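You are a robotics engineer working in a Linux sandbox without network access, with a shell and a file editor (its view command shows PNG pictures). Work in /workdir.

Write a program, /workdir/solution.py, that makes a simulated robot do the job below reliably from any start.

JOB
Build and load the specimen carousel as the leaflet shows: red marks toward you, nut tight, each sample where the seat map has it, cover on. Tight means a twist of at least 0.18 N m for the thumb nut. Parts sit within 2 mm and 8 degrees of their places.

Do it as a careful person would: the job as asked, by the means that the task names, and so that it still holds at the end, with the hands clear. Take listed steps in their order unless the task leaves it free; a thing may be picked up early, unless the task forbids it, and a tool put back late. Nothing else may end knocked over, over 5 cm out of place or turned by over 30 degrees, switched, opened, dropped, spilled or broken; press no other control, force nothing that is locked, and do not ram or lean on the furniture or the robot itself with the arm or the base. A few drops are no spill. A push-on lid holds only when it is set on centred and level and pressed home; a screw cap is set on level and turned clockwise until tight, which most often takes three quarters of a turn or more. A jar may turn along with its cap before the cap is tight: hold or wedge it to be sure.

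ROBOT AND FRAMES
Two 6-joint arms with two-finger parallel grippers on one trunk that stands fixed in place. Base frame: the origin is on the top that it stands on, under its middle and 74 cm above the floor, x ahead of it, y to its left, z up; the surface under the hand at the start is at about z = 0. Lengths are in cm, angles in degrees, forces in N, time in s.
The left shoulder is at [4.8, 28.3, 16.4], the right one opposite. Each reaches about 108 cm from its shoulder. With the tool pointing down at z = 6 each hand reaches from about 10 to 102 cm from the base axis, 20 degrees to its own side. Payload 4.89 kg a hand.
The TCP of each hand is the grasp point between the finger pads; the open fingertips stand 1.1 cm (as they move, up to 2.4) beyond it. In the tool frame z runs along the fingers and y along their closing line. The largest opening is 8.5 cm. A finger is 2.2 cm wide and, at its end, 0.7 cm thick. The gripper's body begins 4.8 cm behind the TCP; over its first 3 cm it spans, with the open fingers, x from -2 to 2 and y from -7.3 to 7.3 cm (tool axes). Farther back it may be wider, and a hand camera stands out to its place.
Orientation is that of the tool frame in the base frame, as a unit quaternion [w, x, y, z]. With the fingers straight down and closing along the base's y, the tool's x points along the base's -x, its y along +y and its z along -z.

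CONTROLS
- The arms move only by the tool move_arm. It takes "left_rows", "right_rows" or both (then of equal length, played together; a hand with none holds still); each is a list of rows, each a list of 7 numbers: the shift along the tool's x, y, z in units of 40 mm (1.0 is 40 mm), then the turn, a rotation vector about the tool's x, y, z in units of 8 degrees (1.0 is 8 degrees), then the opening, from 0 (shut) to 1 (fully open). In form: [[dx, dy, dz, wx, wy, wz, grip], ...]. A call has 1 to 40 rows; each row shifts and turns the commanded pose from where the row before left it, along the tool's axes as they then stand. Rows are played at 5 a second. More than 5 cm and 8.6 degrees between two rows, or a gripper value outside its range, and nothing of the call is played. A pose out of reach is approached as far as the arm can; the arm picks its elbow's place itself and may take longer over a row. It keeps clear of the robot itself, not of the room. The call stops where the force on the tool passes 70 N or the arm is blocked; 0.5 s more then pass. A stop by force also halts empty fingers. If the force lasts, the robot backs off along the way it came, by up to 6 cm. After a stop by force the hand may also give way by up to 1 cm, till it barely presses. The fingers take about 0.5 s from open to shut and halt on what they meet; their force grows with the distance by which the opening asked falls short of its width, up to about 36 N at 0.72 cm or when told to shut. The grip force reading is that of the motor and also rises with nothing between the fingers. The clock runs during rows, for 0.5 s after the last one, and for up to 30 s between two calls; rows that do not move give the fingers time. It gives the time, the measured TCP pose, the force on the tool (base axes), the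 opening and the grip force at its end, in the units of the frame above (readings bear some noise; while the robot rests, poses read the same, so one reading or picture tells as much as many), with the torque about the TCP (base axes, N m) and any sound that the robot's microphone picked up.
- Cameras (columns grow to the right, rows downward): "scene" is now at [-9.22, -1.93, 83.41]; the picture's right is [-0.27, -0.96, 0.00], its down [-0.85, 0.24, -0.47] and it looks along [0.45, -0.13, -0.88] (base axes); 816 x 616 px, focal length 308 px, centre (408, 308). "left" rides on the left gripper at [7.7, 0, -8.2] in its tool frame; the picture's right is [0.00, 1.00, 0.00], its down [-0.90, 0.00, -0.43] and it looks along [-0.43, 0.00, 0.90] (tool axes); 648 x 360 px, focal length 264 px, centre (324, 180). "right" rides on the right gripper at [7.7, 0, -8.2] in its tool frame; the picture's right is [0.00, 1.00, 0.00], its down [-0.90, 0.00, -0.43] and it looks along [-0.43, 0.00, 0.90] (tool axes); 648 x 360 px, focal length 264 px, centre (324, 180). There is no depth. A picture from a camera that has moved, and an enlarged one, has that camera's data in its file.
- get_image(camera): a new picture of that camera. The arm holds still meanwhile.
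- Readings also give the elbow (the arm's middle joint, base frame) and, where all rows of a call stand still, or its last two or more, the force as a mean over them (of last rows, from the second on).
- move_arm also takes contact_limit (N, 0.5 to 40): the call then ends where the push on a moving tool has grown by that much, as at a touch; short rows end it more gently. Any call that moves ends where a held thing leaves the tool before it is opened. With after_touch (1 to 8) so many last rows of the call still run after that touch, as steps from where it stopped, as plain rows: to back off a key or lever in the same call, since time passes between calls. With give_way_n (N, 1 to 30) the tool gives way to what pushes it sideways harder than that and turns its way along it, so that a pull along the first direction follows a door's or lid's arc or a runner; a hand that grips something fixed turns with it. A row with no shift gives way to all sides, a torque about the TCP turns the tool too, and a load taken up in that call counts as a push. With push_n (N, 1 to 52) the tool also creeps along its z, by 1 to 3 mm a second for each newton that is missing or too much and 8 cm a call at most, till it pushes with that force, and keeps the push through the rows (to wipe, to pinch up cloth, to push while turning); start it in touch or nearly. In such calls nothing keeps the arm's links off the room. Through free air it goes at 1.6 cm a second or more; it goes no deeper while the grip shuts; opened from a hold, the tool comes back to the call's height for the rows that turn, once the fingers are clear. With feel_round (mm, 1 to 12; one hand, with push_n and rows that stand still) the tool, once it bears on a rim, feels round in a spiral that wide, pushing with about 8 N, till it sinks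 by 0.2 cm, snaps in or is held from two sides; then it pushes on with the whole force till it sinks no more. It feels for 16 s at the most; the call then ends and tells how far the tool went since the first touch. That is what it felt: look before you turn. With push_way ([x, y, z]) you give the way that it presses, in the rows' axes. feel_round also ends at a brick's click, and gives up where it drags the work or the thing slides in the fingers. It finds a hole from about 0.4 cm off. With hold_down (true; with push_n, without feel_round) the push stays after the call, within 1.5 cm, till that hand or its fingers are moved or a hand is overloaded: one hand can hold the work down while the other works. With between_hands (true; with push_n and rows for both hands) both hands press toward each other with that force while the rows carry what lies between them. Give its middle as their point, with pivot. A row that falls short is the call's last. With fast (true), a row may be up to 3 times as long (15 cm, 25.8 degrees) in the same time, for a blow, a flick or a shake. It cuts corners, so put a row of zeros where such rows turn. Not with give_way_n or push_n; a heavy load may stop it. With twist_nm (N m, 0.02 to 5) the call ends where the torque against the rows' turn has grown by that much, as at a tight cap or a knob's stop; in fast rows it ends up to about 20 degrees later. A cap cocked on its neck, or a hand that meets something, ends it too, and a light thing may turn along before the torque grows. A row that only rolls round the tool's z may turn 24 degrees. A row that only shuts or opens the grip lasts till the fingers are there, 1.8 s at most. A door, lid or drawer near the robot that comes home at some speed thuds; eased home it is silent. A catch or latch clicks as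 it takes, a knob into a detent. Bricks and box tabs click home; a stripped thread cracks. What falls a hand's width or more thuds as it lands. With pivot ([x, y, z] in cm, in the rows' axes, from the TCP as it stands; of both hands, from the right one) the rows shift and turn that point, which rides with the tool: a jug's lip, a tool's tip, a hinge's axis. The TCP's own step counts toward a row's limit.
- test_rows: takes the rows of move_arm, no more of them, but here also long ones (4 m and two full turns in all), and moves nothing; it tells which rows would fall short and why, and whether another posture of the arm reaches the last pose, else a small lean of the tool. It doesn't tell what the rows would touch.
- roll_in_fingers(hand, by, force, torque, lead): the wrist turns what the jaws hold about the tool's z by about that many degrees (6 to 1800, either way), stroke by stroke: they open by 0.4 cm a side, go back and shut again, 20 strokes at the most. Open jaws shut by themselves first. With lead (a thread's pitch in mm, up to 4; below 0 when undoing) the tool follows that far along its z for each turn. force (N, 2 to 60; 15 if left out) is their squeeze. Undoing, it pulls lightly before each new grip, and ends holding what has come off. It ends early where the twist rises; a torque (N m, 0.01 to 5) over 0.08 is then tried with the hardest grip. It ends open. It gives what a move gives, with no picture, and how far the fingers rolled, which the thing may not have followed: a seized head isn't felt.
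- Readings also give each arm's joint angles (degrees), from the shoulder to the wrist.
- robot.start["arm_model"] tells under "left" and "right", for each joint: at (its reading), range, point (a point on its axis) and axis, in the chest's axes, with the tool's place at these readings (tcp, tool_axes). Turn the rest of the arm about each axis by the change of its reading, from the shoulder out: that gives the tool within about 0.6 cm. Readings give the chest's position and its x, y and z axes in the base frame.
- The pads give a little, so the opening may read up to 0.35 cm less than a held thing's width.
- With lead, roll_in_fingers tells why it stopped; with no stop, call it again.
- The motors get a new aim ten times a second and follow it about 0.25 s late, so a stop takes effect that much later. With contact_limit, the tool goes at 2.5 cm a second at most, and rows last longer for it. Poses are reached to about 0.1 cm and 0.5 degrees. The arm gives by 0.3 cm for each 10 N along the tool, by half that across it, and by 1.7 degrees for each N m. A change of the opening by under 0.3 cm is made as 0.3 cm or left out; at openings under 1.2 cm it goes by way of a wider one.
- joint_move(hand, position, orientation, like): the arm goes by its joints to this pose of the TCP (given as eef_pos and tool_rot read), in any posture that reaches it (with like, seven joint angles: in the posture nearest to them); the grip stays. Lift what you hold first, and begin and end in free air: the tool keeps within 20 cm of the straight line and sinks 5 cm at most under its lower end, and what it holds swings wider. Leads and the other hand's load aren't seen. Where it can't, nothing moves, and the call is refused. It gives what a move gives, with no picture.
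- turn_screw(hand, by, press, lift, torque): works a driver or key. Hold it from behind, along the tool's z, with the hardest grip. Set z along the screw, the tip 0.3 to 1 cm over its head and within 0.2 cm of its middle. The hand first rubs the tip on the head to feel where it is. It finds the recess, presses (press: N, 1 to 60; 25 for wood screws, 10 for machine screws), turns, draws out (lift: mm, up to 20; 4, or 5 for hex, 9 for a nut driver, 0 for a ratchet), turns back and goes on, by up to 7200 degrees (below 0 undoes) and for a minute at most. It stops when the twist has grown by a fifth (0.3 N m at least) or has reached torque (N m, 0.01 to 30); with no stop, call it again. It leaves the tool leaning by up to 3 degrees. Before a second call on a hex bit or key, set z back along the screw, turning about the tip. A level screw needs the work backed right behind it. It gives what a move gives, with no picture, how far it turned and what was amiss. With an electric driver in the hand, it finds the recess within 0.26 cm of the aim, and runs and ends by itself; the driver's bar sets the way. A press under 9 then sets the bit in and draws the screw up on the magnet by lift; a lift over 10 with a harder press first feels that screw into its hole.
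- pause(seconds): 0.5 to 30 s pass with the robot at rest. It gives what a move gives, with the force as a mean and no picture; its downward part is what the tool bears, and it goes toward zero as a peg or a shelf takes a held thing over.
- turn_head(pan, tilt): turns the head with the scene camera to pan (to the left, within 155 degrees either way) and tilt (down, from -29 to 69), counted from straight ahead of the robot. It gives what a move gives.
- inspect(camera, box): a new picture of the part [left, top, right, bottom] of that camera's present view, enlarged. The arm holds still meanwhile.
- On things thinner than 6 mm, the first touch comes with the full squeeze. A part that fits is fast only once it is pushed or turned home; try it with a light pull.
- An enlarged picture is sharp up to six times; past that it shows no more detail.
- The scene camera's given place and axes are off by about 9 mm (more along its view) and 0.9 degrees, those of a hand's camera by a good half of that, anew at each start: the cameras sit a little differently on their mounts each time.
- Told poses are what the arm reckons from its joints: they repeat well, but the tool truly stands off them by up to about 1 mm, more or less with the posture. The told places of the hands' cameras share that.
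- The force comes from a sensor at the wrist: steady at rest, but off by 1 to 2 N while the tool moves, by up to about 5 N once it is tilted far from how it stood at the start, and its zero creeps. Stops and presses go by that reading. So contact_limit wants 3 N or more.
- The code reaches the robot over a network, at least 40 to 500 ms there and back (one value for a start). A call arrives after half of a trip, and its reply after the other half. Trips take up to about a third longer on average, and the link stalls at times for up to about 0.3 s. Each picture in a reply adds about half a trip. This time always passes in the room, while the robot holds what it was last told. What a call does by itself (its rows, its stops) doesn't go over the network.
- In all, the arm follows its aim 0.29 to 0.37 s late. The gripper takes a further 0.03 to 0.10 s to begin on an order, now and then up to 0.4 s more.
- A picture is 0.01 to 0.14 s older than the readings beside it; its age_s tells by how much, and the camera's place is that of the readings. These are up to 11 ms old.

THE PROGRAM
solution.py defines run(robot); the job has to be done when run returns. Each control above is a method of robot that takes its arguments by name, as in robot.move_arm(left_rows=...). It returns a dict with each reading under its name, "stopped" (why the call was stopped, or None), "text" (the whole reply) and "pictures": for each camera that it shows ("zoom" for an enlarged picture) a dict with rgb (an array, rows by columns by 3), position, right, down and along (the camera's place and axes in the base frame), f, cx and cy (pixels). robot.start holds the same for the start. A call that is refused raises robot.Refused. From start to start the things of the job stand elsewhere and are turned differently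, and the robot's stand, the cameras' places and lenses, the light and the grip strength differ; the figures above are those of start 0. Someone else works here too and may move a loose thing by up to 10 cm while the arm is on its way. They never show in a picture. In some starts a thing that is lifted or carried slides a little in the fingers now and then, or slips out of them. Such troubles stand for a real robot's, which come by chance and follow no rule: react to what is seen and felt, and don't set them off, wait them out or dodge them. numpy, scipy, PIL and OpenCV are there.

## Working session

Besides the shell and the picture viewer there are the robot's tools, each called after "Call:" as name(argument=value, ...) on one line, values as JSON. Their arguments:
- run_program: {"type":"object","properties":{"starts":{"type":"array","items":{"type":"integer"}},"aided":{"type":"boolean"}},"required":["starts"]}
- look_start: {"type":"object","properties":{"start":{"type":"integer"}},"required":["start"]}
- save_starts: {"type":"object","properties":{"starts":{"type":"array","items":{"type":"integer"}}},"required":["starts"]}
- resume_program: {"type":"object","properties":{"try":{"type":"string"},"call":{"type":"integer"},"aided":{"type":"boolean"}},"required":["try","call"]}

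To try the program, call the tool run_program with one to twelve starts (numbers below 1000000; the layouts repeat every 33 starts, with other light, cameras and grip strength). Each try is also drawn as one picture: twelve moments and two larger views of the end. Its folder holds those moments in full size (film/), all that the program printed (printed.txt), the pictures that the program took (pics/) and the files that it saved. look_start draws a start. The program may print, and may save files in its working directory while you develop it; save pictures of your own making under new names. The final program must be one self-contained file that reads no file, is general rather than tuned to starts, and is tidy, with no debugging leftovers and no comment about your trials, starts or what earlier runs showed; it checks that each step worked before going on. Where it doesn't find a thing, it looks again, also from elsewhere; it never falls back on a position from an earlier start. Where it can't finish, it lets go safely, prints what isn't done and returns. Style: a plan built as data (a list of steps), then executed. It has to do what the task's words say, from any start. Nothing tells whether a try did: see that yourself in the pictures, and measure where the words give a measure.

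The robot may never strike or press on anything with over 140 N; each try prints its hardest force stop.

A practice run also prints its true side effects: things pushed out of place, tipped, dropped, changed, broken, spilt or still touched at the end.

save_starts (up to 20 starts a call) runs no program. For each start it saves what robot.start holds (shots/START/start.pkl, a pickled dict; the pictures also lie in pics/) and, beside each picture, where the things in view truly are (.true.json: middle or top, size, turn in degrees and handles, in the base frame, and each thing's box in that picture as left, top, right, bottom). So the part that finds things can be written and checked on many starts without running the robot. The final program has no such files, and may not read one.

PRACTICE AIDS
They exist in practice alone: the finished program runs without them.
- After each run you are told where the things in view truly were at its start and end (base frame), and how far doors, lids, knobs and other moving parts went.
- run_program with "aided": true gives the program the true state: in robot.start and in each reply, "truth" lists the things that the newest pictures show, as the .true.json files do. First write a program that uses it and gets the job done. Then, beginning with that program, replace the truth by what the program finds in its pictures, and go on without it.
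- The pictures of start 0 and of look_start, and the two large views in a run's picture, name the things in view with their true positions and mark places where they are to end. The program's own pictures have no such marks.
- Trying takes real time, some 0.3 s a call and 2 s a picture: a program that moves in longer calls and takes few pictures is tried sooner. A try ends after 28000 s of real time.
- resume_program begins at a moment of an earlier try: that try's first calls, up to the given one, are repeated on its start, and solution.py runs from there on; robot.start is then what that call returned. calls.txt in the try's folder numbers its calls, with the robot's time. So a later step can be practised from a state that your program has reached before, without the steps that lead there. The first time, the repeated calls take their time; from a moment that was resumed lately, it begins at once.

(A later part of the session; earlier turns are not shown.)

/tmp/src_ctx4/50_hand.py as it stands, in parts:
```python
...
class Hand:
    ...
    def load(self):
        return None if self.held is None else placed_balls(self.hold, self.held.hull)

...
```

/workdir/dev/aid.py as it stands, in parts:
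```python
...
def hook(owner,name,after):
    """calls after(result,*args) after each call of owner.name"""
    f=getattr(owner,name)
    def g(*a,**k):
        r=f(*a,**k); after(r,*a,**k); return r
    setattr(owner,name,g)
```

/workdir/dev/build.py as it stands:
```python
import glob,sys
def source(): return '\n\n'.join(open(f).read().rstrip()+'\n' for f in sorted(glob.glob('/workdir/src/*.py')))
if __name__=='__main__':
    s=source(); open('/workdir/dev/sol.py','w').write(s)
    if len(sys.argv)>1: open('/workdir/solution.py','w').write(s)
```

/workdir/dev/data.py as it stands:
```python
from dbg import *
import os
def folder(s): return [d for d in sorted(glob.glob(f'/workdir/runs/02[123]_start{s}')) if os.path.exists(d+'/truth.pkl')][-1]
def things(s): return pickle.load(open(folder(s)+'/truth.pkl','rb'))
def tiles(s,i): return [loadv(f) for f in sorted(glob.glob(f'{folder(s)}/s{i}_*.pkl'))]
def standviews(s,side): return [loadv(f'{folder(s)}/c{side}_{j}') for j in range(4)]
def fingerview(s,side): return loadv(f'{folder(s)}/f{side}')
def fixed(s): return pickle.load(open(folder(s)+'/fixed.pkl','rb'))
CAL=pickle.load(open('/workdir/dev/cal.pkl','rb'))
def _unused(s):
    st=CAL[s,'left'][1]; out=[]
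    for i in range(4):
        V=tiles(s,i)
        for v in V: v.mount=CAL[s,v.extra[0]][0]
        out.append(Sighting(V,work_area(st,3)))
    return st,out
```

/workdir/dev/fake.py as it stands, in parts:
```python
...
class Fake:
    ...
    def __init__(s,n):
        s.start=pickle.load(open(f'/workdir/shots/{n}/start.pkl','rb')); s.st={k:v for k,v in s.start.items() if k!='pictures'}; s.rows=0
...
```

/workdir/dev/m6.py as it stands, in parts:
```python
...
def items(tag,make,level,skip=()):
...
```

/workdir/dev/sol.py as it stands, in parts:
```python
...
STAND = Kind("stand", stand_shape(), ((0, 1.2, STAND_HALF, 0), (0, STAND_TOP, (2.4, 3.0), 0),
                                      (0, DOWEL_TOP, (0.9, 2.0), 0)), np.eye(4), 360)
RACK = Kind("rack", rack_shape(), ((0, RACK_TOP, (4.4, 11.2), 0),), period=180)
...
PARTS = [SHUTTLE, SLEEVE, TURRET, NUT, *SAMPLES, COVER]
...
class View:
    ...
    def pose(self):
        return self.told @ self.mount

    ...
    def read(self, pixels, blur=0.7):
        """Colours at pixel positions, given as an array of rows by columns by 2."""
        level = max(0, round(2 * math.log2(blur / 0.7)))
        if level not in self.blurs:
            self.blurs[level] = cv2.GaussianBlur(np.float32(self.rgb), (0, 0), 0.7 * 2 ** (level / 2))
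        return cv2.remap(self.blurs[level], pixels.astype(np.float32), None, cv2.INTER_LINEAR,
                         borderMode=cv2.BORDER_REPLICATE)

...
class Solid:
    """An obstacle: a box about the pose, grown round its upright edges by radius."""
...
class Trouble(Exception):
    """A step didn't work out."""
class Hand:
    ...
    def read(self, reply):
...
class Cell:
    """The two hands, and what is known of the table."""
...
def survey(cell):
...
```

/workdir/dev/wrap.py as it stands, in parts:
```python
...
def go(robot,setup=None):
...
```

```bash
cd /workdir; cat src/85_skills.py src/90_plan.py
```

```text
# ---------------------------------------------------------------- looking closely

def close_view(cell, hand, kind, pose, border):
    """An enlarged view of the thing, with the other things and the hand's load in the way."""
    things = [(other, at) for other, at in cell.where.items() if other is not kind and other not in BOARDS]
    things += [(hand.held, hand.pose @ hand.hold)] if hand.held not in (None, kind) else []
    view = cell.look_at(hand, kind.outside(pose), border)
    return view.behind([body for other, at in things for body in other.shape.blockers(at)])


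def refine(view, kind, pose, reach, lean):
    """The pose fitted in height too; lean is how far it may have tipped."""
    spin = 10 if kind.period else lean
    pose = fit(view, kind.shape, pose, reach, (1, 1, 0.001), (0.01, 0.01, spin))
    return fit(view, kind.shape, pose, 0.12, (1, 1, 0.3), (lean, lean, spin))


def measure(cell, hand, kind, guess, lean=0.01):
    """The thing's pose near the guess, or None where the picture doesn't bear one out."""
    view = close_view(cell, hand, kind, guess, 0.6)
    starts = guess, search(view, kind.shape, [guess], 0.6, 0.05)
    pose = max((refine(view, kind, start, reach, lean) for start, reach in zip(starts, (0.25, 0.1))),
               key=lambda pose: evidence(view, kind.shape, pose))
    return pose if agreement(view, kind.shape, pose) > CLEAR_FIT else None


def measure_hold(cell, hand):
    """Finds how the load sits in the fingers: it may have slid down or swung about their closing line."""
    kind, guess = hand.held, hand.pose @ hand.hold
    view = close_view(cell, hand, kind, guess, 0.8)
    tips = place(hand.pose, UP * finger_length(hand.width))
    starts = [guess] + [
        search(view, kind.shape, [lifted(swung(guess, tips, turn(hand.pose[:3, 1], swing)), -slid)
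                                  for swing in swings for slid in (0, 0.3, 0.6)], 0.5, 0.05)
        for swings in ((-3, 0, 3), (-28, -21, -14, -7), (7, 14, 21, 28))]
    poses = [fit(view, kind.shape, start, 0.15, (1, 1, 1), (10, 10, 10)) for start in starts]
    pose = max(poses, key=lambda pose: evidence(view, kind.shape, pose))
    if agreement(view, kind.shape, pose) < CLEAR_FIT:
        raise Trouble(f"the {kind.name} doesn't show in the fingers")
    hand.hold = inverse(hand.pose) @ pose


def spun_like(pose, like, period):
    """Of the poses that look the same, the one that is turned most like the other."""
    between = like[:3, :3].T @ pose[:3, :3]
    spin = math.degrees(math.atan2(between[1, 0] - between[0, 1], between[0, 0] + between[1, 1]))
    return pose @ upright((0, 0, 0), (wrap(spin, period) if period else 0) - spin)


def examine(cell, hand, kind):
    """Brings what is known of a loose part up to date; it may have been moved, or taken for another."""
    before = cell.where[kind]
    middle, view = kind.middle(before), close_view(cell, hand, kind, before, 1.2)
    cell.lose(kind)
    if kind in SMALL:
        finding = Finding(cell, view, middle, 0.7)
        take_note(cell, [finding] * (finding.clarity > FAIR_FIT))
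        return
    pose = settle(view, kind, before, 0.3)
    if cell.setbacks or agreement(view, kind.shape, pose) < CLEAR_FIT:
        pose = recognise(cell, view, kind, middle, 1.0)
    if agreement(view, kind.shape, pose) > CLEAR_FIT:
        cell.where[kind] = indexed(view, pose) if kind is TURRET else pose


def is_near(kind, pose, other, shift, swing):
    angle = np.linalg.norm(turn_vector(pose[:3, :3].T @ other[:3, :3]))
    return np.linalg.norm(kind.middle(pose) - kind.middle(other)) < shift and angle < swing


# ---------------------------------------------------------------- handling the parts

NUT_PITCH, NUT_TORQUE = 1.25, 0.25


def pick(cell, move):
    """Takes the part and lifts it; False if it turns out to lie otherwise than the move was planned for."""
    hand, kind, grip = move.hand, move.kind, move.grip
    planned = cell.where[kind]
    hand.opening = grip.width + grip.spare
    cell.travel(hand, backed(planned @ grip.tool, HOVER), [planned @ grip.tool, move.place.pose @ grip.tool])
    examine(cell, hand, kind)
    if kind not in cell.where:
        return False
    seen = spun_like(cell.where[kind], planned, kind.period if move.place.onto or kind not in SMALL else 0)
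    if not is_near(kind, seen, planned, 0.5, 7 if tilt_of(planned) < 20 else 14):
        return False
    tool = seen @ grip.tool
    hand.move(backed(tool, HOVER - 1))
    hand.move(lifted(tool, -0.05 * min(cell.setbacks, 3)), 0.5, contact_limit=8)
    if np.linalg.norm(hand.pose[:3, 3] - tool[:3, 3]) > 0.35:
        raise Trouble(f"the fingers met something on their way to the {kind.name}")
    hand.set_opening(0)
    if abs(hand.width - grip.width) > grip.play:
        raise Trouble(f"the fingers shut to {hand.width:.1f} cm on the {kind.name}")
    hand.held, hand.hold = kind, inverse(hand.pose) @ seen
    del cell.where[kind]
    on_carousel = gap(tool[:3, 3], cell.where[STAND][:3, 3]) < 2
    if not hand.move(lifted(hand.pose, FITS[kind].above if on_carousel else 1.5), 0.5, contact_limit=30):
        let_go(cell, hand, hand.force[2])
        raise Trouble(f"the {kind.name} didn't come up with the hand")
    return True


def lower(hand, tool, force):
    """Goes down toward the pose till the tool bears that force, and tells how far above the pose it is then."""
    hand.move(lifted(tool, -0.35), 0.3, contact_limit=force)
    return hand.pose[2, 3] - tool[2, 3]


def let_go(cell, hand, unloaded):
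    """Eases off till the tool bears about what it did when unloaded, then opens the fingers and draws them away."""
    ease = 0.03 * (hand.force[2] - unloaded - 2)
    if ease > 0.1:
        hand.move(lifted(hand.pose, ease))
    cell.where[hand.held], hand.held = hand.pose @ hand.hold, None
    hand.set_opening(hand.width + SPARE_TO_LET_GO)
    hand.move(backed(hand.pose, 3), 1.5)


def as_seen(cell, hand, spot):
    """The place as this camera sees it from here, going by the part that takes the load up."""
    known = cell.where[spot.onto]
    seen = measure(cell, hand, spot.onto, known)
    if seen is None:
        if spot.onto is RACK:
            cell.lose(RACK)
        raise Trouble(f"the {spot.onto.name} doesn't show where it should")
    pose = seen @ inverse(known) @ spot.pose
    return Place(pose, spot.floor + pose[2, 3] - spot.pose[2, 3], spot.onto)


def engage(cell, hand, spot):
    """Lowers the load till it has gone in; gives its place as seen, and the force from before it touched."""
    kind, fit = hand.held, FITS[hand.held]
    for _ in range(3):
        unloaded = hand.force[2]
        measure_hold(cell, hand)
        seen, grip = as_seen(cell, hand, spot), Grip(inverse(hand.hold), hand.width)
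        tool, drop = seen.pose @ grip.tool, drop_of(seen, grip)
        room = clearances(cell.solids(), [lifted(spot.pose @ grip.tool, drop + 0.2)], grip.fingers(0.3))[0]
        if drop > HIGHEST_DROP + 0.1 or room < 0 or lean_of(tool) > (STEEPEST_LEAN + 8 if spot.onto is RACK else fit.lean):
            raise Trouble(f"the {kind.name} sits badly in the fingers")
        if fit.aside or not is_near(kind, hand.pose @ hand.hold, lifted(seen.pose, fit.above), 1, 4):
            hand.move(lifted(tool, fit.above))
        for height in (0.6, 0.25):
            hand.move(lifted(tool, fit.entry + height))
        height = lower(hand, lifted(tool, drop), 10) + drop
        if height > max(fit.engaged, drop + 0.1) and kind is not NUT:
            hand.press(15, feel_round=4)
            height = hand.pose[2, 3] - tool[2, 3]
        if height <= max(fit.engaged, drop + 0.1):
            if height > drop + 0.15 and kind is not NUT:
                hand.press(18)
            return seen.pose, unloaded
        hand.move(lifted(hand.pose, fit.above - height + 0.3), 1.0)
        hand.move(lookout(kind, spot, tool))
    raise Trouble(f"the {kind.name} doesn't go in")


def screw_down(cell, hand):
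    cell.where[NUT], hand.held = hand.pose @ hand.hold, None
    for _ in range(5):
        hand.read(hand.robot.roll_in_fingers(hand=hand.side, by=720, force=20, torque=NUT_TORQUE, lead=NUT_PITCH))
        hand.opening = hand.width
        if hand.width < FITS[NUT].width:
            raise Trouble("the thumb nut isn't between the fingers")
        if "torque asked" in (hand.stopped or ""):
            hand.move(backed(hand.pose, 3), 1.5)
            return
    raise Trouble("the thumb nut doesn't come tight")


def sits_at(cell, hand, kind, seat, seen, play=0.2):
    """Whether the picture shows the part at its seat, which this camera sees at seen. Notes where the part is."""
    pose = measure(cell, hand, kind, seen, 3)
    if pose is None:
        return False
    miss, sight = kind.middle(pose) - kind.middle(seen), unit(kind.middle(seen) - hand.view_from(hand.pose).eye)
    if kind in SMALL:
        miss -= 0.7 * (miss @ sight) * sight
    pose = seat @ inverse(seen) @ pose
    sits = np.linalg.norm(miss) < play and tilt_of(pose) < 5 and is_near(kind, spun_like(pose, seat, kind.period), seat, 1, 7.5)
    cell.where[kind] = spun_like(seat, pose, 0) if sits else pose
    return sits


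def sits_on_second_look(cell, hand, kind, spot):
    hand = cell.face(kind.outside(spot.pose), 16 + kind.radius, taken=[hand.view_from(hand.pose).eye])
    return sits_at(cell, hand, kind, spot.pose, as_seen(cell, hand, spot).pose)


def put(cell, hand, spot):
    kind, tool = hand.held, spot.pose @ inverse(hand.hold)
    cell.travel(hand, lookout(kind, spot, tool), [tool])
    if spot.onto is None:
        unloaded = hand.force[2]
        lower(hand, tool, 4)
        let_go(cell, hand, unloaded)
        return
    seen, unloaded = engage(cell, hand, spot)
    if kind is NUT:
        screw_down(cell, hand)
    else:
        let_go(cell, hand, unloaded)
    if not (sits_at(cell, hand, kind, spot.pose, seen) or sits_on_second_look(cell, hand, kind, spot)):
        raise Trouble(f"the {kind.name} doesn't sit right")
    if spot.onto is not RACK:
        cell.mounted.append(kind)


def set_down(cell, hand):
    """Sets aside a load that is still in the hand: upright if that can be done, else as it hangs."""
    kind, places_for = hand.held, asides(cell, hand.held, hand.pose[:3, 3])
    for lay in (None, 0) if cell.setbacks < 4 else (0,):
        grip = Grip(inverse(hand.hold), hand.width, lay=lay)
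        _, spot = best_place(cell, hand, kind, grip, places_for(grip), hand.joints)
        if spot:
            put(cell, hand, spot)
            return
    raise Trouble(f"no place to set the {kind.name} down")


def recover(cell):
    """After a setback: notes a lost load, opens empty fingers, and lifts a hand that is down among the things."""
    cell.setbacks += 1
    for hand in cell.hands:
        if hand.held and hand.width < 0.7:
            cell.last_seen[hand.held], hand.held = hand.pose[:3, 3], None
        if hand.held is None and hand.opening == 0:
            hand.set_opening(max(SURVEY_OPENING, hand.width + SPARE_TO_LET_GO))
        if cell.space(hand).room([hand.pose]) < 1:
            hand.move(lifted(hand.pose, 4), 1.0, contact_limit=30)


def work_on(cell, kind, done, next_move):
    """Moves the part, and whatever stands in its way, till done() holds."""
    cell.setbacks = 0
    for _ in range(16):
        try:
            loaded = [hand for hand in cell.hands if hand.held]
            if loaded:
                set_down(cell, loaded[0])
            elif cell.missing():
                explore(cell, cell.last_seen[cell.missing()[0]], (9, 9))
            elif done():
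                return
            elif (move := next_move(cell, kind)) is None:
                examine(cell, cell.face(kind.outside(cell.where[kind]), 20 + kind.radius), kind)
                raise Trouble(f"no way to grip the {kind.name}")
            elif pick(cell, move):
                put(cell, move.hand, move.place)
        except Trouble as trouble:
            print(f"{trouble}; trying again")
            recover(cell)
            if cell.setbacks > 6:
                break
    raise Trouble(f"the {kind.name} can't be brought to its place")
# ---------------------------------------------------------------- the plan

def clear_stand(cell):
    """Sets aside the parts that the turret would cover."""
    for kind in PARTS[PARTS.index(TURRET) + 1:]:
        work_on(cell, kind, lambda: not would_be_covered(cell, kind), move_aside)


def mount(cell, kind):
    work_on(cell, kind, lambda: kind in cell.mounted, move_toward_seat)


def check_seats(cell):
    """Looks at every sample once more, and seats anew any that has been disturbed."""
    hand = cell.face(TURRET.outside(cell.where[TURRET]), 19)
    seen = measure(cell, hand, TURRET, cell.where[TURRET])
    if seen is None:
        raise Trouble("the turret doesn't show")
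    for kind in SAMPLES:
        seat = cell.where[kind]
        if not sits_at(cell, hand, kind, seat, shifted(seat, (seen - cell.where[TURRET])[:3, 3]), 0.35):
            cell.mounted.remove(kind)
    for kind in SAMPLES:
        mount(cell, kind)


def withdraw(cell):
    for hand in cell.hands:
        if hand.pose[2, 3] < 26:
            cell.reach(hand, lifted(hand.pose, 26 - hand.pose[2, 3])) or hand.move(backed(hand.pose, 5), contact_limit=15)


PLAN = [
    ("find the stand and the parts", survey),
    ("clear the stand", clear_stand),
    ("put the shuttle on the dowels", mount, SHUTTLE),
    ("put the sleeve on the post", mount, SLEEVE),
    ("put the turret on the post", mount, TURRET),
    ("screw the thumb nut tight", mount, NUT),
    *((f"put the {kind.name} in seat {seat}", mount, kind) for seat, kind in enumerate(SAMPLES, 1)),
    ("check the seats", check_seats),
    ("put the cover on", mount, COVER),
    ("take the hands clear", withdraw),
]


def give_up(cell):
    """Sets down whatever is held and takes the hands clear, as far as that can be done."""
    with suppress(Trouble):
        recover(cell)
        for hand in cell.hands:
            if hand.held:
                set_down(cell, hand)
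    with suppress(Trouble):
        withdraw(cell)


def run(robot):
    cell = Cell(robot)
    for index, (name, action, *arguments) in enumerate(PLAN):
        try:
            action(cell, *arguments)
        except (Trouble, robot.Refused) as trouble:
            print(f"Stopped: {trouble}. Not done: " + "; ".join(step[0] for step in PLAN[index:]))
            give_up(cell)
            return
        print(f"Done: {name}")
```

```bash
cd /workdir; cat runs/030_start34/log.txt; cat runs/030_start34/calls.txt; ls runs/030_start34; cat runs/030_start40/log.txt | cut -c1-170 | head -120
```

```text
[32] ## Stopped: no camera can be brought to look there. Not done: find the stand and the parts; clear the stand; put the shuttle on the dowels; put the sleeve on the post; put the turret on the post; screw the thumb nut tight; put the beam current cup in seat 1; put the garnet in seat 2; put the alumina in seat 3; put the malachite in seat 4; put the sulphur in seat 5; put the graphite in seat 6; put the rhodonite in seat 7; put the azurite in seat 8; put the carnelian in seat 9; put the fluorite in seat 10; check the seats; put the cover on; take the hands clear
1 1.4 s move_arm
2 2.8 s move_arm
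3 3.1 s test_rows
4 6.6 s move_arm
5 6.9 s test_rows
6 10.4 s move_arm
7 10.6 s get_image
8 10.9 s get_image
9 11.6 s inspect
10 11.9 s inspect
11 14.6 s test_rows
12 17.8 s move_arm
13 18.1 s inspect
14 18.9 s test_rows
15 23.9 s move_arm
16 24.2 s inspect
17 25.1 s test_rows
18 32.3 s move_arm
19 32.5 s inspect
20 33.1 s get_image
21 33.9 s test_rows
22 35.5 s move_arm
calls.txt
film
film.png
log.txt
pics
printed.txt
solution.py
[47] explore ['rack', 'shuttle', 'sleeve'] [25.5 -4.5  0. ]
[103] found [('rhodonite', [34.2, 28.9, 1.1], 112)]
[103] ## Done: find the stand and the parts
[103] MOVE sulphur right [28.3 -8.8  2.2] tilt 0 pitch 0 cost 0.0 -> rack
[120] examine v019_esulphur d [ 0.04 -0.08 -0.  ] r [0. 0. 1.] ag 0.86 tilt 0 sulp:0.3 slee:4.9
[132] hold v020_hsulphur tool-frame d [-0.08 -0.12  0.28] r [-1.4 -2.3  0.7] ag 0.86 w 1.84
[132] measure v021_mrack d [ 0.05  0.03 -0.02] r [-0.   0.  -0.1] ag 0.82
[138] lower -0.06 xy [-0.07  0.05] F [-0.8 -0.8  8.1]
[141] measure v022_msulphur d [-0.09  0.07 -0.  ] r [ 0.7  0.6 -0.8] ag 0.82
[141] ## Done: clear the stand
[141] MOVE shuttle right [17.6 -1.5  2.8] tilt 0 pitch 0 cost 0.0 -> stand
[148] examine v023_eshuttle d [-0.02  0.11 -0.  ] r [ 0.  -0.  -0.3] ag 0.76 tilt 0 
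[158] hold v024_hshuttle tool-frame d [-0.05 -0.02  0.08] r [-0.  -0.1  0.1] ag 0.83 w 5.41
[158] measure v025_mstand d [-0.01  0.04 -0.  ] r [-0.  -0.  -0.1] ag 0.79
[164] lower -0.03 xy [-0.02 -0.05] F [ 0.1  0.4 -2.6]
[167] measure v026_mshuttle d [ 0.01 -0.05  0.  ] r [-0.  -0.2  0.2] ag 0.82
[167] ## Done: put the shuttle on the dowels
[167] MOVE sleeve right [ 36.5 -23.5   0.6] tilt 0 pitch 0 cost 0.0 -> shuttle
[171] examine v027_esleeve d [-0.12 -0.04 -0.  ] r [0. 0. 0.] ag 0.86 tilt 0 slee:0.8 carn:6.7
[184] hold v028_hsleeve tool-frame d [-0.05 -0.02  0.05] r [ 0.1  0.1 -0. ] ag 0.93 w 2.16
[184] measure v029_mshuttle d [-0.03 -0.01 -0.  ] r [-0.  0.  0.] ag 0.80
[191] lower -0.06 xy [ 0.02 -0.04] F [0.5 0.1 0.6]
[194] measure v030_msleeve d [ 0.03 -0.04 -0.04] r [ 0.   0.1 -0. ] ag 0.87
[194] ## Done: put the sleeve on the post
[194] MOVE turret left [ 20.8 -20.9   1.1] tilt 0 pitch 0 cost 0.0 -> shuttle
[205] examine v031_eturret d [-0.09  0.05 -0.  ] r [0.  0.  0.1] ag 0.65 tilt 0 
[215] hold v032_hturret tool-frame d [-0.02 -0.03  0.09] r [-0.  -0.1  0.5] ag 0.51 w 2.39
[215] measure v033_mshuttle d [ 0.08 -0.06  0.02] r [ 0.   0.  -0.2] ag 0.94
[223] lower -0.02 xy [0.03 0.02] F [-1.8  2.2  7.2]
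[228] measure v034_mturret d [-0.03 -0.   -0.02] r [0.1 0.1 2.2] ag 0.68
[228] ## Done: put the turret on the post
[228] MOVE thumb nut left [41.  -4.5  0.6] tilt 0 pitch 0 cost 0.0 -> turret
[231] examine v035_ethumbnut d [-0.14 -0.11 -0.  ] r [-0.  0.  0.] ag 0.83 tilt 0 thum:0.2 grap:6.4
[244] hold v036_hthumbnut tool-frame d [-0.06 -0.08  0.07] r [-0.  -0.5  0. ] ag 0.79 w 2.6
[244] measure v037_mturret d [ 0.07 -0.06  0.02] r [ 0.  -0.  -0.2] ag 0.67
[249] lower 0.63 xy [0.01 0.03] F [ 0.6 -1.7  0.5]
[411] STOP left the twist at the wrist rose to the torque asked for w 3.8
[413] measure v038_mthumbnut d [-0.02  0.05 -0.07] r [-0.2 -0.4 -0. ] ag 0.77
[413] ## Done: screw the thumb nut tight
[413] MOVE beam current cup left [36.3 -8.2  1. ] tilt 0 pitch 0 cost 0.0 -> turret
[417] examine v039_ebeamcurrent d [-0.01  0.05  0.  ] r [0. 0. 0.] ag 0.88 tilt 0 beam:0.1 alum:2.3
[429] hold v040_hbeamcurrent tool-frame d [ 0.02 -0.09  0.06] r [ 0.5  2.1 -0. ] ag 0.89 w 1.89
[429] measure v041_mturret d [-0.    0.03 -0.05] r [ 0.   0.  -0.6] ag 0.73
[434] lower -0.05 xy [ 0.01 -0.02] F [-2.   2.1  8.1]
[438] measure v042_mbeamcurrent d [ 0.02 -0.05  0.06] r [ 0.7  0.3 -0. ] ag 0.71
[438] ## Done: put the beam current cup in seat 1
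[438] MOVE garnet left [38.6  1.2  1. ] tilt 0 pitch 0 cost 0.0 -> turret
[443] examine v043_egarnet d [ 0.02  0.03 -0.  ] r [-0.  -0.   0.3] ag 0.90 tilt 0 garn:0.2 alum:4.2
[456] hold v044_hgarnet tool-frame d [ 0.03 -0.04  0.06] r [-0.6  1.8 -0.6] ag 0.87 w 1.89
[456] measure v045_mturret d [ 0.01  0.02 -0.06] r [-0.   0.  -0.2] ag 0.75
[462] lower -0.03 xy [-0.   -0.04] F [-2.8  3.2  8.1]
[466] measure v046_mgarnet d [0.02 0.02 0.06] r [ 0.6  1.4 -0.4] ag 0.79
[466] ## Done: put the garnet in seat 2
[466] MOVE alumina left [15.6  6.2  1. ] tilt 0 pitch 0 cost 0.0 -> turret
[470] examine v047_ealumina d [-0.03  0.01 -0.  ] r [-0. -0.  0.] ag 0.86 tilt 0 alum:0.1 beam:1.7
[483] hold v048_halumina tool-frame d [-0.03 -0.06  0.07] r [ 0.2 -0.1  0. ] ag 0.83 w 1.89
[483] measure v049_mturret d [-0.02 -0.01 -0.01] r [0.  0.  0.1] ag 0.75
[488] lower -0.02 xy [0.   0.01] F [-1.1  0.9  7.7]
[492] measure v050_malumina d [-0.01 -0.01  0.03] r [-0.1 -0.  -0. ] ag 0.75
[492] ## Done: put the alumina in seat 3
[492] MOVE malachite right [22.3 33.3  1. ] tilt 0 pitch 0 cost 0.0 -> turret
[504] examine v051_emalachite d [ 0.03  0.12 -0.  ] r [0.  0.  1.9] ag 0.88 tilt 0 mala:0.2 alum:5.7
[519] hold v052_hmalachite tool-frame d [-0.06  0.06  0.1 ] r [ 0.7  0.6 -0.7] ag 0.88 w 1.89
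[519] measure v053_mturret d [-0.04  0.01 -0.06] r [-0.   0.  -0.2] ag 0.63
[524] lower 0.04 xy [-0.03 -0.03] F [-0.7  0.5  1.5]
[526] measure v054_mmalachite d [-0.01 -0.01  0.  ] r [-0.9  0.  -1.3] ag 0.84
[526] ## Done: put the malachite in seat 4
[526] MOVE sulphur right [25.6  8.2  1.9] tilt 0 pitch 0 cost 0.5 -> turret
[530] examine v055_esulphur d [0.01 0.07 0.04] r [ 0. -0. -1.] ag 0.79 tilt 0 sulp:0.5 slee:5.2
[546] hold v056_hsulphur tool-frame d [0.02 0.04 0.1 ] r [-0.5 -2.3  0.1] ag 0.90 w 1.89
[546] measure v057_mturret d [ 0.    0.04 -0.04] r [ 0.   0.  -0.3] ag 0.79
[551] lower 0.01 xy [0.04 0.02] F [-0.8  0.3  0.8]
[554] measure v058_msulphur d [0.04 0.03 0.03] r [-0.2 -0.2  1.3] ag 0.79
[554] ## Done: put the sulphur in seat 5
[554] MOVE graphite right [ 38.9 -12.9   1. ] tilt 0 pitch 0 cost 0.0 -> turret
[558] examine v059_egraphite d [-0.14 -0.02 -0.  ] r [ 0. -0.  0.] ag 0.87 tilt 0 grap:0.7 alum:1.5
[571] hold v060_hgraphite tool-frame d [0.02 0.03 0.09] r [0.2 2.8 0. ] ag 0.90 w 1.89
[571] measure v061_mturret d [-0.01  0.06 -0.06] r [ 0.   0.  -0.2] ag 0.74
[576] lower 0.03 xy [ 0.03 -0.03] F [-2.  -1.3  8.6]
[579] measure v062_mgraphite d [0.03 0.05 0.03] r [-0.1  0.1 -0. ] ag 0.78
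[579] ## Done: put the graphite in seat 6
[579] MOVE rhodonite right [34.2 28.9  1.1] tilt 112 pitch 79 cost 0.0 -> [42. 34.  0.]
[584] examine v063_erhodonite d [ 0.22  0.32 -0.16] r [-4.1 -2.5  3.9] ag 0.61 tilt 107 rhod:0.6 carn:3.3
[600] lower 0.12 xy [0.02 0.01] F [-0.2  0.9 -0.9]
[602] MOVE rhodonite left [42.5 34.   1. ] tilt 43 pitch 24 cost 2.0 -> rack
[614] examine v064_erhodonite d [-0.13 -0.03 -0.12] r [ 1.8 -5.3  4.3] ag 0.82 tilt 41 rhod:0.8 carn:3.4
[631] hold v065_hrhodonite tool-frame d [ 0.04 -0.12  0.03] r [0.6 1.1 0.6] ag 0.82 w 1.89
[631] measure v066_mrack d [-0.02  0.08 -0.  ] r [0. 0. 0.] ag 0.67
[636] lower 0.31 xy [ 0.05 -0.03] F [-2.8 -1.3 -1.2]
[645] PRESS 15 {'feel_round': 4} [-1.51 -0.3  -0.4 ] [ 0.2 -3.2  5. ]
[649] measure v067_mrhodonite d [-1.17 -0.19 -0.15] r [ 0.5  1.1 -0.7] ag 0.54
[653] measure v068_mrack NONE
[653] ## the rack doesn't show where it should; trying again
[653] explore ['rack'] [27.7 17.2  0.9]
[656] found [('rack', [26.7, 16.7, 0.9], 0)]
[662] examine v070_erhodonite d [-0.32 -0.05  0.19] r [-0.6 -1.1  1.7] ag 0.68 tilt 0 rhod:0.3 carn:3.4
[662] ## no way to grip the rhodonite; trying again
[662] MOVE rhodonite left [24.1  7.9  1.9] tilt 0 pitch 0 cost 0.5 -> turret
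[671] examine v071_erhodonite d [-0.03 -0.04 -0.  ] r [ 0.  -0.  -1.1] ag 0.87 tilt 0 rhod:0.1 carn:3.2
[684] hold v072_hrhodonite tool-frame d [-0.01  0.02  0.17] r [2.4 1.5 0.4] ag 0.85 w 1.89
[684] measure v073_mturret d [ 0.01 -0.   -0.  ] r [-0.  -0.   0.1] ag 0.69
[689] lower -0.05 xy [ 0.05 -0.03] F [-1.   1.1  8.4]
[694] measure v074_mrhodonite d [ 0.05  0.   -0.04] r [ 0.6 -0.  -0.4] ag 0.76
[694] ## Done: put the rhodonite in seat 7
[694] MOVE azurite right [13.6 12.8  1. ] tilt 0 pitch 0 cost 0.0 -> turret
[712] examine v075_eazurite d [-0.02  0.08 -0.  ] r [0.  0.  0.1] ag 0.89 tilt 0 azur:0.2 fluo:5.6
[727] hold v076_hazurite tool-frame d [ 0.03 -0.    0.08] r [2.2 1.1 0. ] ag 0.87 w 1.89
[727] measure v077_mturret d [-0.01  0.06 -0.03] r [ 0.  -0.  -0.4] ag 0.60
[732] lower 0.00 xy [-0.05  0.02] F [-2.2 -1.4  7.7]
[736] measure v078_mazurite d [-0.05 -0.01  0.02] r [0.3 0.6 0.2] ag 0.88
[736] ## Done: put the azurite in seat 8
[736] MOVE carnelian right [32.6 32.   1. ] tilt 0 pitch 0 cost 0.0 -> turret
[744] examine v079_ecarnelian GONE mala:4.0 rhod:4.0
[744] explore ['carnelian'] [32.6 32.   1. ]
[750] found [('carnelian', [34.2, 39.0, 0.9], 43)]
[750] MOVE carnelian right [34.2 39.   0.9] tilt 43 pitch -33 cost 2.5 -> rack
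[763] examine v084_ecarnelian d [-0.01 -0.03 -0.01] r [1.9 1.2 0.2] ag 0.87 tilt 40 carn:0.7 rhod:3.3
[777] hold v085_hcarnelian tool-frame d [-0.11  0.01  0.15] r [-0.1 -0.6  0.4] ag 0.93 w 1.89
[777] measure v086_mrack d [-0.02  0.12 -0.16] r [ 0.  -0.  -0.2] ag 0.99
[782] lower 0.10 xy [ 0.05 -0.01] F [ 0.2 -0.7 -0.1]
```

```bash
cd /workdir; ls runs/030_start34/pics runs/030_start34/film; cat src/65_plan_view.py; cat dev/aid.py; sed -n 1,60p dev/feas.py
```

```text
runs/030_start34/film:
00_0s.png
01_7s.png
02_7s.png
03_12s.png
04_12s.png
05_18s.png
06_18s.png
07_24s.png
08_24s.png
09_32s.png
10_32s.png
11_36s.png

runs/030_start34/pics:
000_left.json
000_left.png
000_right.json
000_right.png
000_scene.json
000_scene.png
008_right.json
008_right.png
009_left.json
009_left.png
010_zoom.json
010_zoom.png
011_zoom.json
011_zoom.png
016_zoom.json
016_zoom.png
020_zoom.json
020_zoom.png
024_zoom.json
024_zoom.png
025_right.json
025_right.png
# ---------------------------------------------------------------- the table from above

def grid(middle, half, step, z=0.0):
    """Level cells round the middle, as an array of rows by columns by 3."""
    x, y = (at + step * np.arange(-int(far / step), int(far / step) + 1) for at, far in zip(middle, half))
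    return np.dstack([*np.meshgrid(x, y, indexing="ij"), np.full((len(x), len(y)), z)])


def work_area(stand, step):
    """The cells of the table that the parts may lie on."""
    return grid(place(stand, [3, 2.5, 0]), (30, 54), step)


def table_colour(view, stand):
    colours, seen = view.plan_view(grid(place(stand, [0, 0, 0]), (18, 40), 2))
    return np.median(colours[seen], axis=0) if seen.any() else np.full(3, 128.0)


def contrast(colours, ground):
    """How the colours differ from the ground in tint and in brightness."""
    ratio = np.log((colours + 8.0) / (ground + 8.0))
    shade = ratio.mean(-1)
    return ratio - shade[..., None], shade


def paper(colours, table):
    tint, shade = contrast(colours, table)
    return np.minimum((tint[..., 2] - tint[..., 0]) / 0.2, (shade + 0.7) / 0.3)


def blue(colours, _):
    return 3 * (colours[..., 2] - colours[..., 0]) / (colours[..., 2] + colours[..., 0] + 40)


def match_pattern(sights, cells, measure, inside, outside, yaws, allowed=True):
    """The pose among the cells at which the measure holds at the inside points and not at the outside ones.

    The sights are pairs of a view and the table's colour in it."""
    step = cells[1, 0, 0] - cells[0, 0, 0]
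    rows, columns = cells.shape[:2]
    spare = int(np.linalg.norm(outside[:, :2], axis=1).max() / step) + 2
    wider = grid(cells.mean((0, 1)), (np.array([rows, columns]) // 2 + spare + 0.5) * step, step)
    fields = {}
    for z in {*inside[:, 2], *outside[:, 2]}:
        least = np.full(wider.shape[:2], np.nan)
        for view, table in sights:
            colours, seen = view.plan_view(wider + UP * z)
            least[seen] = np.fmin(least, measure(colours, table))[seen]
        fields[z] = cv2.GaussianBlur(np.nan_to_num(np.clip(least, 0, 1), nan=0.5), (0, 0), 0.8)
    scores = np.zeros((len(yaws), rows, columns))
    for score, yaw in zip(scores, yaws):
        for points, sign in ((inside, 1), (outside, -1)):
            for (row, column), z in zip(np.rint(points @ turn(UP, yaw)[:2].T / step).astype(int) + spare, points[:, 2]):
                score += fields[z][row:row + rows, column:column + columns] * (sign / len(points))
    index, row, column = np.unravel_index(np.where(allowed, scores, -1).argmax(), scores.shape)
    return upright(cells[row, column], yaws[index])


def frame_points(half, z):
    """Points along the sides of a rectangle."""
    corners = rectangle(*half)
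    flat = np.vstack([np.linspace(a, b, 11)[1:-1] for a, b in zip(corners, np.roll(corners, -1, 0))])
    return np.c_[flat, np.full(len(flat), z)]


def find_plate(views, cells):
    """Where the stand's blue plate lies."""
    inside, outside = (frame_points(np.add(STAND_HALF, rim), STAND_PLATE) for rim in (-1, 1))
    return match_pattern([(view, None) for view in views], cells, blue, inside, outside, np.arange(0, 180, 5))


def find_boards(views, stand):
    """The leaflet and the seat map, which stand behind the stand and face it."""
    sights = [(view, table_colour(view, stand)) for view in views]
    cells = grid(place(stand, [29, 5, 0]), (9, 42), 0.5)
    found, free = {}, True
    for board in BOARDS:
        found[board] = match_pattern(sights, cells, paper, board.rim(0.8), board.rim(-0.8),
                                     yaw_of(stand) + np.arange(-24, 25, 2), free)
        free = np.abs(place(inverse(found[board]), cells)[..., 1]) > LEAFLET.half[1] + SEAT_MAP.half[1] - 3
    return found


PLAN_STEP = 0.2
SMALL_THING = Shape(0.1).ring(0.8, 1.7).ring(1.0, 1.7).ring(1.25, 1.7)


class Plan:
    """A view laid flat over the table, without the edges of the things already known."""

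    def __init__(self, view, cells):
        self.view, self.cells, self.fields = view, cells, {}
        self.fresh = np.ones(view.rgb.shape[:2], np.uint8)

    def erase(self, shape, pose):
        radius = max(2, round(0.35 * float(self.view.scale(pose[:3, 3]))))
        for pixel in np.rint(self.view.project(self.view.visible_edges(shape, pose)[0])).astype(int):
            cv2.circle(self.fresh, pixel.tolist(), radius, 0, -1)
        self.fields = {}

    def field(self, z):
        if z not in self.fields:
            colours, seen = self.view.plan_view(self.cells + UP * z)
            fresh = cv2.remap(self.fresh, np.float32(self.view.project(self.cells + UP * z)), None, cv2.INTER_NEAREST)
            self.fields[z] = edge_field(colours, 1.0, cv2.erode(np.uint8(seen), np.ones((5, 5))) & fresh)
        return self.fields[z]

    def spots(self, shape, period, floor, count):
        """Where the shape's level edges are borne out best: pairs of a score and the shape's middle."""
        flat = np.abs(shape.tangents[:, 2]) < 0.1
        points, tangents = shape.points[flat], shape.tangents[flat]
        levels = np.round(points[:, 2] * 2.5) / 2.5
        half = int(np.linalg.norm(points[:, :2], axis=1).max() / PLAN_STEP) + 1
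        fields = {z: np.pad(self.field(z + floor), [(half, half)] * 2 + [(0, 0)]) for z in set(levels)
                  if np.mean(levels == z) > 0.1}
        scores = 0
        for yaw in np.arange(0, period or 1, 4):
            to_plan = turn(UP, yaw)[1::-1].T
            scores = np.maximum(scores, sum(
                correlate(field, points[levels == z] @ to_plan / PLAN_STEP, tangents[levels == z] @ to_plan, half)
                for z, field in fields.items()) / len(points))
        found = []
        for _ in range(count):
            _, score, _, at = cv2.minMaxLoc(scores)
            found.append((score, self.cells[at[::-1]] + UP * floor + shape.middle))
            cv2.circle(scores, at, half, 0, -1)
        return found
"""helpers for aided experiments (run inside the sim)"""
import sys; sys.path.insert(0,'/workdir/dev')
from sol import *
import json,pickle,time
np.set_printoptions(suppress=True,precision=3,linewidth=170)
NAMES={'stage':SHUTTLE,'height':SLEEVE,'stub':TURRET,'thumb':NUT,'dust':COVER,'beam':SAMPLES[0],**{k.name:k for k in SAMPLES[1:]}}
def kind_of(t):
    return RACK if 'stor' in t['name'] else NAMES.get(t['name'].split()[0])
def truth_poses(things):
    out={}
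    for t in things:
        k=kind_of(t)
        if k: out[k]=upright([*t['centre'][:2],t['foot_top_z'][0]],t['yaw']+90)
    return out
def savev(view,name,items=(),extra=None):
    im=view.rgb.astype(np.uint8)[...,::-1].copy(); cv2.imwrite(name+'.png',im)
    pickle.dump(dict(cast=view.cast,told=view.told,mount=view.mount,f=view.f,centre=view.centre,convex=[(b.normals,b.offsets,b.ball) for b in view.blockers],balls=view.balls,extra=extra),open(name+'.pkl','wb'))
    if items:
        for shape,pose in items:
            P,T=view.visible_edges(shape,pose)
            for u in view.project(P): cv2.circle(im,tuple(int(round(a*16)) for a in u),12,(0,255,0),-1,cv2.LINE_AA,4)
        cv2.imwrite(name+'_o.png',im)
class _Old(pickle.Unpickler):
    def find_class(s,m,n):
        return type('S',(),{}) if n=='Shape' else super().find_class(m,n)
def loadv(name):
    name=name[:-4] if name[-4:] in('.png','.pkl') else name
    d=_Old(open(name+'.pkl','rb')).load()
    v=View(dict(rgb=cv2.imread(name+'.png')[...,::-1].copy(),right=d['told'][:3,0],down=d['told'][:3,1],along=d['told'][:3,2],position=d['told'][:3,3],f=d['f'],cx=d['centre'][0]+.5,cy=d['centre'][1]+.5))
    v.mount=d['mount']; v.cast=d.get('cast',np.ones(3))
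    if 'convex' in d: v.blockers=[Convex(*b) for b in d['convex']]; v.balls=d['balls']
    else: v.blockers=[Convex(p[:,:3],p[:,3],np.array([0,0,0,15.])).placed(pose,.05) for sh,pose in d['blockers'] for p in sh.planes]
    v.extra=d['extra']; return v
def show(p): return f"{p[:3,3]} yaw {yaw_of(p):.1f} tilt {tilt_of(p):.1f}"

def hook(owner,name,after):
    """calls after(result,*args) after each call of owner.name"""
    f=getattr(owner,name)
    def g(*a,**k):
        r=f(*a,**k); after(r,*a,**k); return r
    setattr(owner,name,g)
"""offline: plans the whole job on the truth of each layout with a kinematic robot"""
from data import *
from fake import Fake
import sol,time
Fake.get_image=lambda s,camera:{'pictures':{camera:next(v for k,v in s.start['pictures'].items() if k!='scene')}}
TILTED={}
def layout(s,dice):
    W={}; st=CAL[s,'left'][1]; W[STAND]=st
    for n,t in things(s).items():
        k=kind_of(t); yaw=t['yaw']+90
        if k is None:
            if gap(t['centre'],st[:3,3])<50: 
                b=LEAFLET if t['name']=='leaflet' else SEAT_MAP; y=yaw_of(st)+wrap(yaw-yaw_of(st),180); W[b]=upright([*t['centre'][:2],0],y)
            continue
        if t['tilt']<5: W[k]=upright([*t['centre'][:2],t['foot_top_z'][0]],yaw)
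        else: W[k]=k.laid(turn(bearing(dice.uniform(0,360)),t['tilt'])@turn(UP,dice.uniform(0,360)),np.array(t['centre'],float),0)
    for k in SAMPLES:
        for n in range(50):
            if tilt_of(W[k])<5 or solid_gaps([so for o in W if o is not k for so in o.solids(W[o])],placed_balls(W[k],k.hull)).min()>-.05: break
            W[k]=swung(W[k],k.middle(W[k]),turn(UP,dice.uniform(0,360)))
    return W
def do(C,m,log):
    if m is None: raise Trouble("no way")
    h,k,g,sp=m.hand,m.kind,m.grip,m.place; tool=C.where[k]@g.tool; h.opening=g.width+g.spare; r0=h.robot.rows; o0=C.other(h).pose
    C.travel(h,backed(tool,HOVER),[tool,sp.pose@g.tool]); h.move(tool); h.held,h.hold=k,inverse(g.tool); p=C.where.pop(k); h.opening=g.width; h.move(lifted(h.pose,1.5))
    put=sp.pose@g.tool; C.travel(h,lookout(k,sp,put),[put]); h.move(put); h.held=None; C.where[k]=sp.pose; h.move(backed(h.pose,3))
    if sp.onto is None and k.is_sample: C.where[k]=k.laid(turn(unit(np.cross(UP,sp.pose[:3,2])),(41 if tilt_of(sp.pose)<60 else 107)-tilt_of(sp.pose))@sp.pose[:3,:3],k.middle(sp.pose),0)
    if sp.onto not in (None,RACK): C.mounted.append(k)
    odd=sp.onto in (None,RACK) or g.pitch or abs(g.cost)>0
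    log.append(f"{k.name[:4]}{h.side[0].upper()}"+(f"[t{tilt_of(p):.0f} p{g.pitch:.0f} c{g.cost:.1f}>{sp.onto.name[:4] if sp.onto else 'tab'}]" if odd else '')+('*' if C.other(h).pose is not o0 and gap(C.other(h).pose[:3,3],o0[:3,3])>1 else ''))
for a in sys.argv[1:]:
    s=int(a); t0=time.process_time(); R=Fake(s%33); C=Cell(R); C.where=layout(s%33,np.random.default_rng(s)); C.unknown=beyond_boards(C.where[STAND]); log=[]
    try:
        for h in C.hands: h.opening=2; h.move(lifted(h.pose,max(1,40-h.pose[2,3])))
        for k in PARTS[3:]:
            for n in range(5):
                if not would_be_covered(C,k): break
                do(C,move_aside(C,k),log)
        for k in PARTS:
            for n in range(7):
                if k in C.mounted: break
                do(C,move_toward_seat(C,k),log)
            else: raise Trouble('loop '+k.name)
        withdraw(C)
    except Trouble as e: log.append(f'TROUBLE {e} {k.name} {k.middle(C.where[k]).round(1) if k in C.where else ""}')
    print(s,f'cpu {time.process_time()-t0:.0f} rows {R.rows}',' '.join(log),flush=True)
```

View /workdir/runs/030_start34/film.png

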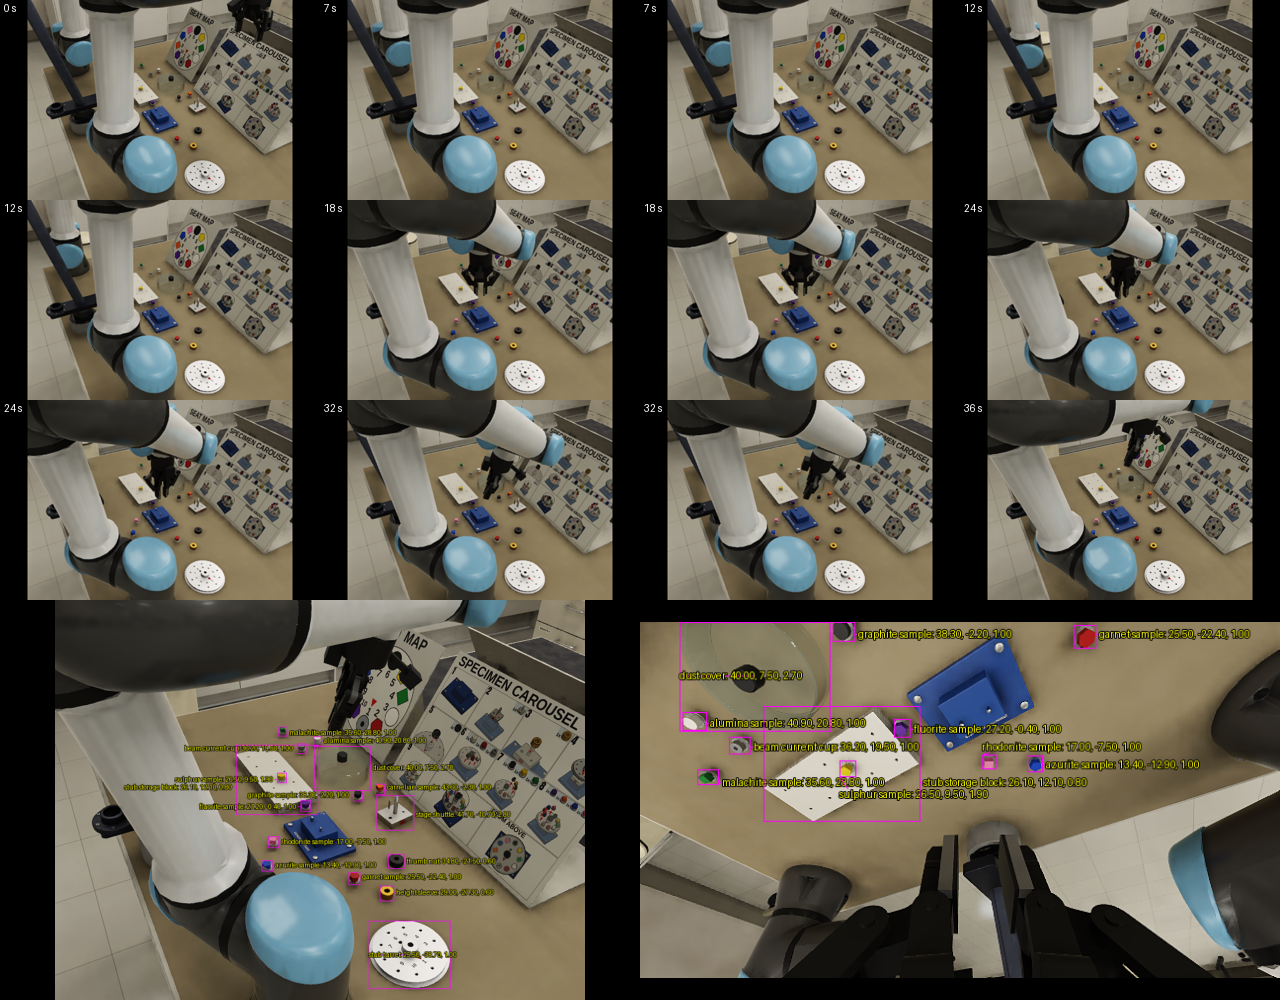

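```bash
cd /workdir/dev; cat fake.py; cat sub.py; python3 - <<'E'
s=open('wrap.py').read()
s=s.replace("    t0=time.process_time()\n","""    hook(sol.Cell,'__init__',lambda r,c,robot: S.update(cell=c))
    def tr(self,*a):
        Exception.__init__(self,*a)
        if S['cell']: dump_state(S['cell'],f"st_{S['t']:.0f}.pkl")
    sol.Trouble.__init__=tr
    t0=time.process_time()
""")
open('wrap.py','w').write(s)
s=open('aid.py').read()
s+='''
ALLK={k.name:k for k in (STAND,RACK,*PARTS)}; ALLK.update({'leaflet':LEAFLET,'seat map':SEAT_MAP}); KNAME={k:n for n,k in ALLK.items()}
def dump_state(c,name):
    hands=[{k:(KNAME.get(v) if k=='held' else {**v,'rgb':v['rgb']*0} if k=='lens' else v) for k,v in vars(h).items() if k!='robot'} for h in c.hands]
    import gzip
    pickle.dump(dict(hands=hands,where={KNAME[k]:p for k,p in c.where.items()},mounted=[KNAME[k] for k in c.mounted],last_seen={KNAME[k]:p for k,p in c.last_seen.items()},
        misfits={KNAME[k]:{KNAME[a]:b for a,b in m.items()} for k,m in c.misfits.items()},setbacks=c.setbacks,unknown=[(u.pose,u.half,u.radius) for u in c.unknown]),gzip.open(name,'wb'))
def load_state(name):
    import gzip
    from fake import Fake
    d=pickle.load(gzip.open(name,'rb')); R=Fake(0); Fake.get_image=lambda s,camera:{'pictures':{camera:next(v for k,v in s.start['pictures'].items() if k!='scene')}}
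    c=Cell(R)
    for h,v in zip(c.hands,d['hands']): vars(h).update(v); h.held=ALLK.get(h.held); R.pose[h.side]=h.pose.copy(); R.width[h.side]=h.width
    c.where={ALLK[k]:p for k,p in d['where'].items()}; c.mounted=[ALLK[k] for k in d['mounted']]; c.last_seen={ALLK[k]:p for k,p in d['last_seen'].items()}
    c.misfits={ALLK[k]:{ALLK[a]:b for a,b in m.items()} for k,m in d['misfits'].items()}; c.setbacks=d['setbacks']; c.unknown=[Solid(*u) for u in d['unknown']]
    return c
'''
open('aid.py','w').write(s)
E
cat ../solution.py
```

```text
from dbg import *
class Fake:
    class Refused(Exception): pass
    def __init__(s,n):
        s.start=pickle.load(open(f'/workdir/shots/{n}/start.pkl','rb')); s.st={k:v for k,v in s.start.items() if k!='pictures'}; s.rows=0
    def move_arm(s,**k):
        for side in ('left','right'):
            if side+'_rows' not in k: continue
            p=pose_of(s.st[side+'_eef_pos'],Rotation.from_quat(np.roll(s.st[side+'_tool_rot'],-1)).as_matrix())
            for r in k[side+'_rows']:
                assert np.linalg.norm(r[:3])*4<=5 and np.linalg.norm(r[3:6])*8<=8.6,r
                p=p@pose_of(np.array(r[:3])*4,turn(np.array(r[3:6])*8)); s.rows+=1
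            s.st[side+'_eef_pos']=p[:3,3]; s.st[side+'_tool_rot']=np.roll(Rotation.from_matrix(p[:3,:3]).as_quat(),1); s.st[side+'_width']=r[6]*8.5
            j=joints_for(side,p); assert j is not None,(side,show(p)); s.st[side+'_joint angles']=np.insert(j,2,0)
        return dict(s.st)
    def test_rows(s,**k): return {}
    def inspect(s,camera,box): return {'pictures':{'zoom':s.start['pictures'][camera]}}
def sub(f,a,b):
    f=f if '/' in f else __import__('glob').glob(f'/workdir/src/{f}*')[0]
    s=open(f).read(); assert s.count(a)==1,(f,a,s.count(a)); open(f,'w').write(s.replace(a,b))
import sys; sys.path.insert(0,'/workdir/dev')
from wrap import go
def run(robot): go(robot)
```

```bash
cd /workdir/dev; python3 - <<'E'
s=open('aid.py').read()
s=s.replace("R.pose[h.side]=h.pose.copy(); R.width[h.side]=h.width","R.st.update({h.side+'_eef_pos':h.pose[:3,3],h.side+'_tool_rot':np.roll(Rotation.from_matrix(h.pose[:3,:3]).as_quat(),1),h.side+'_width':h.width,h.side+'_joint angles':np.insert(h.joints,2,0)})")
open('aid.py','w').write(s)
E
cd ..; python3 dev/build.py; cat > solution.py <<'E'
import sys; sys.path.insert(0,'/workdir/dev')
from wrap import go
import sol
def run(robot): go(robot,lambda r: sol.survey(sol.Cell(r)))
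E
```

```text
(no output)
```

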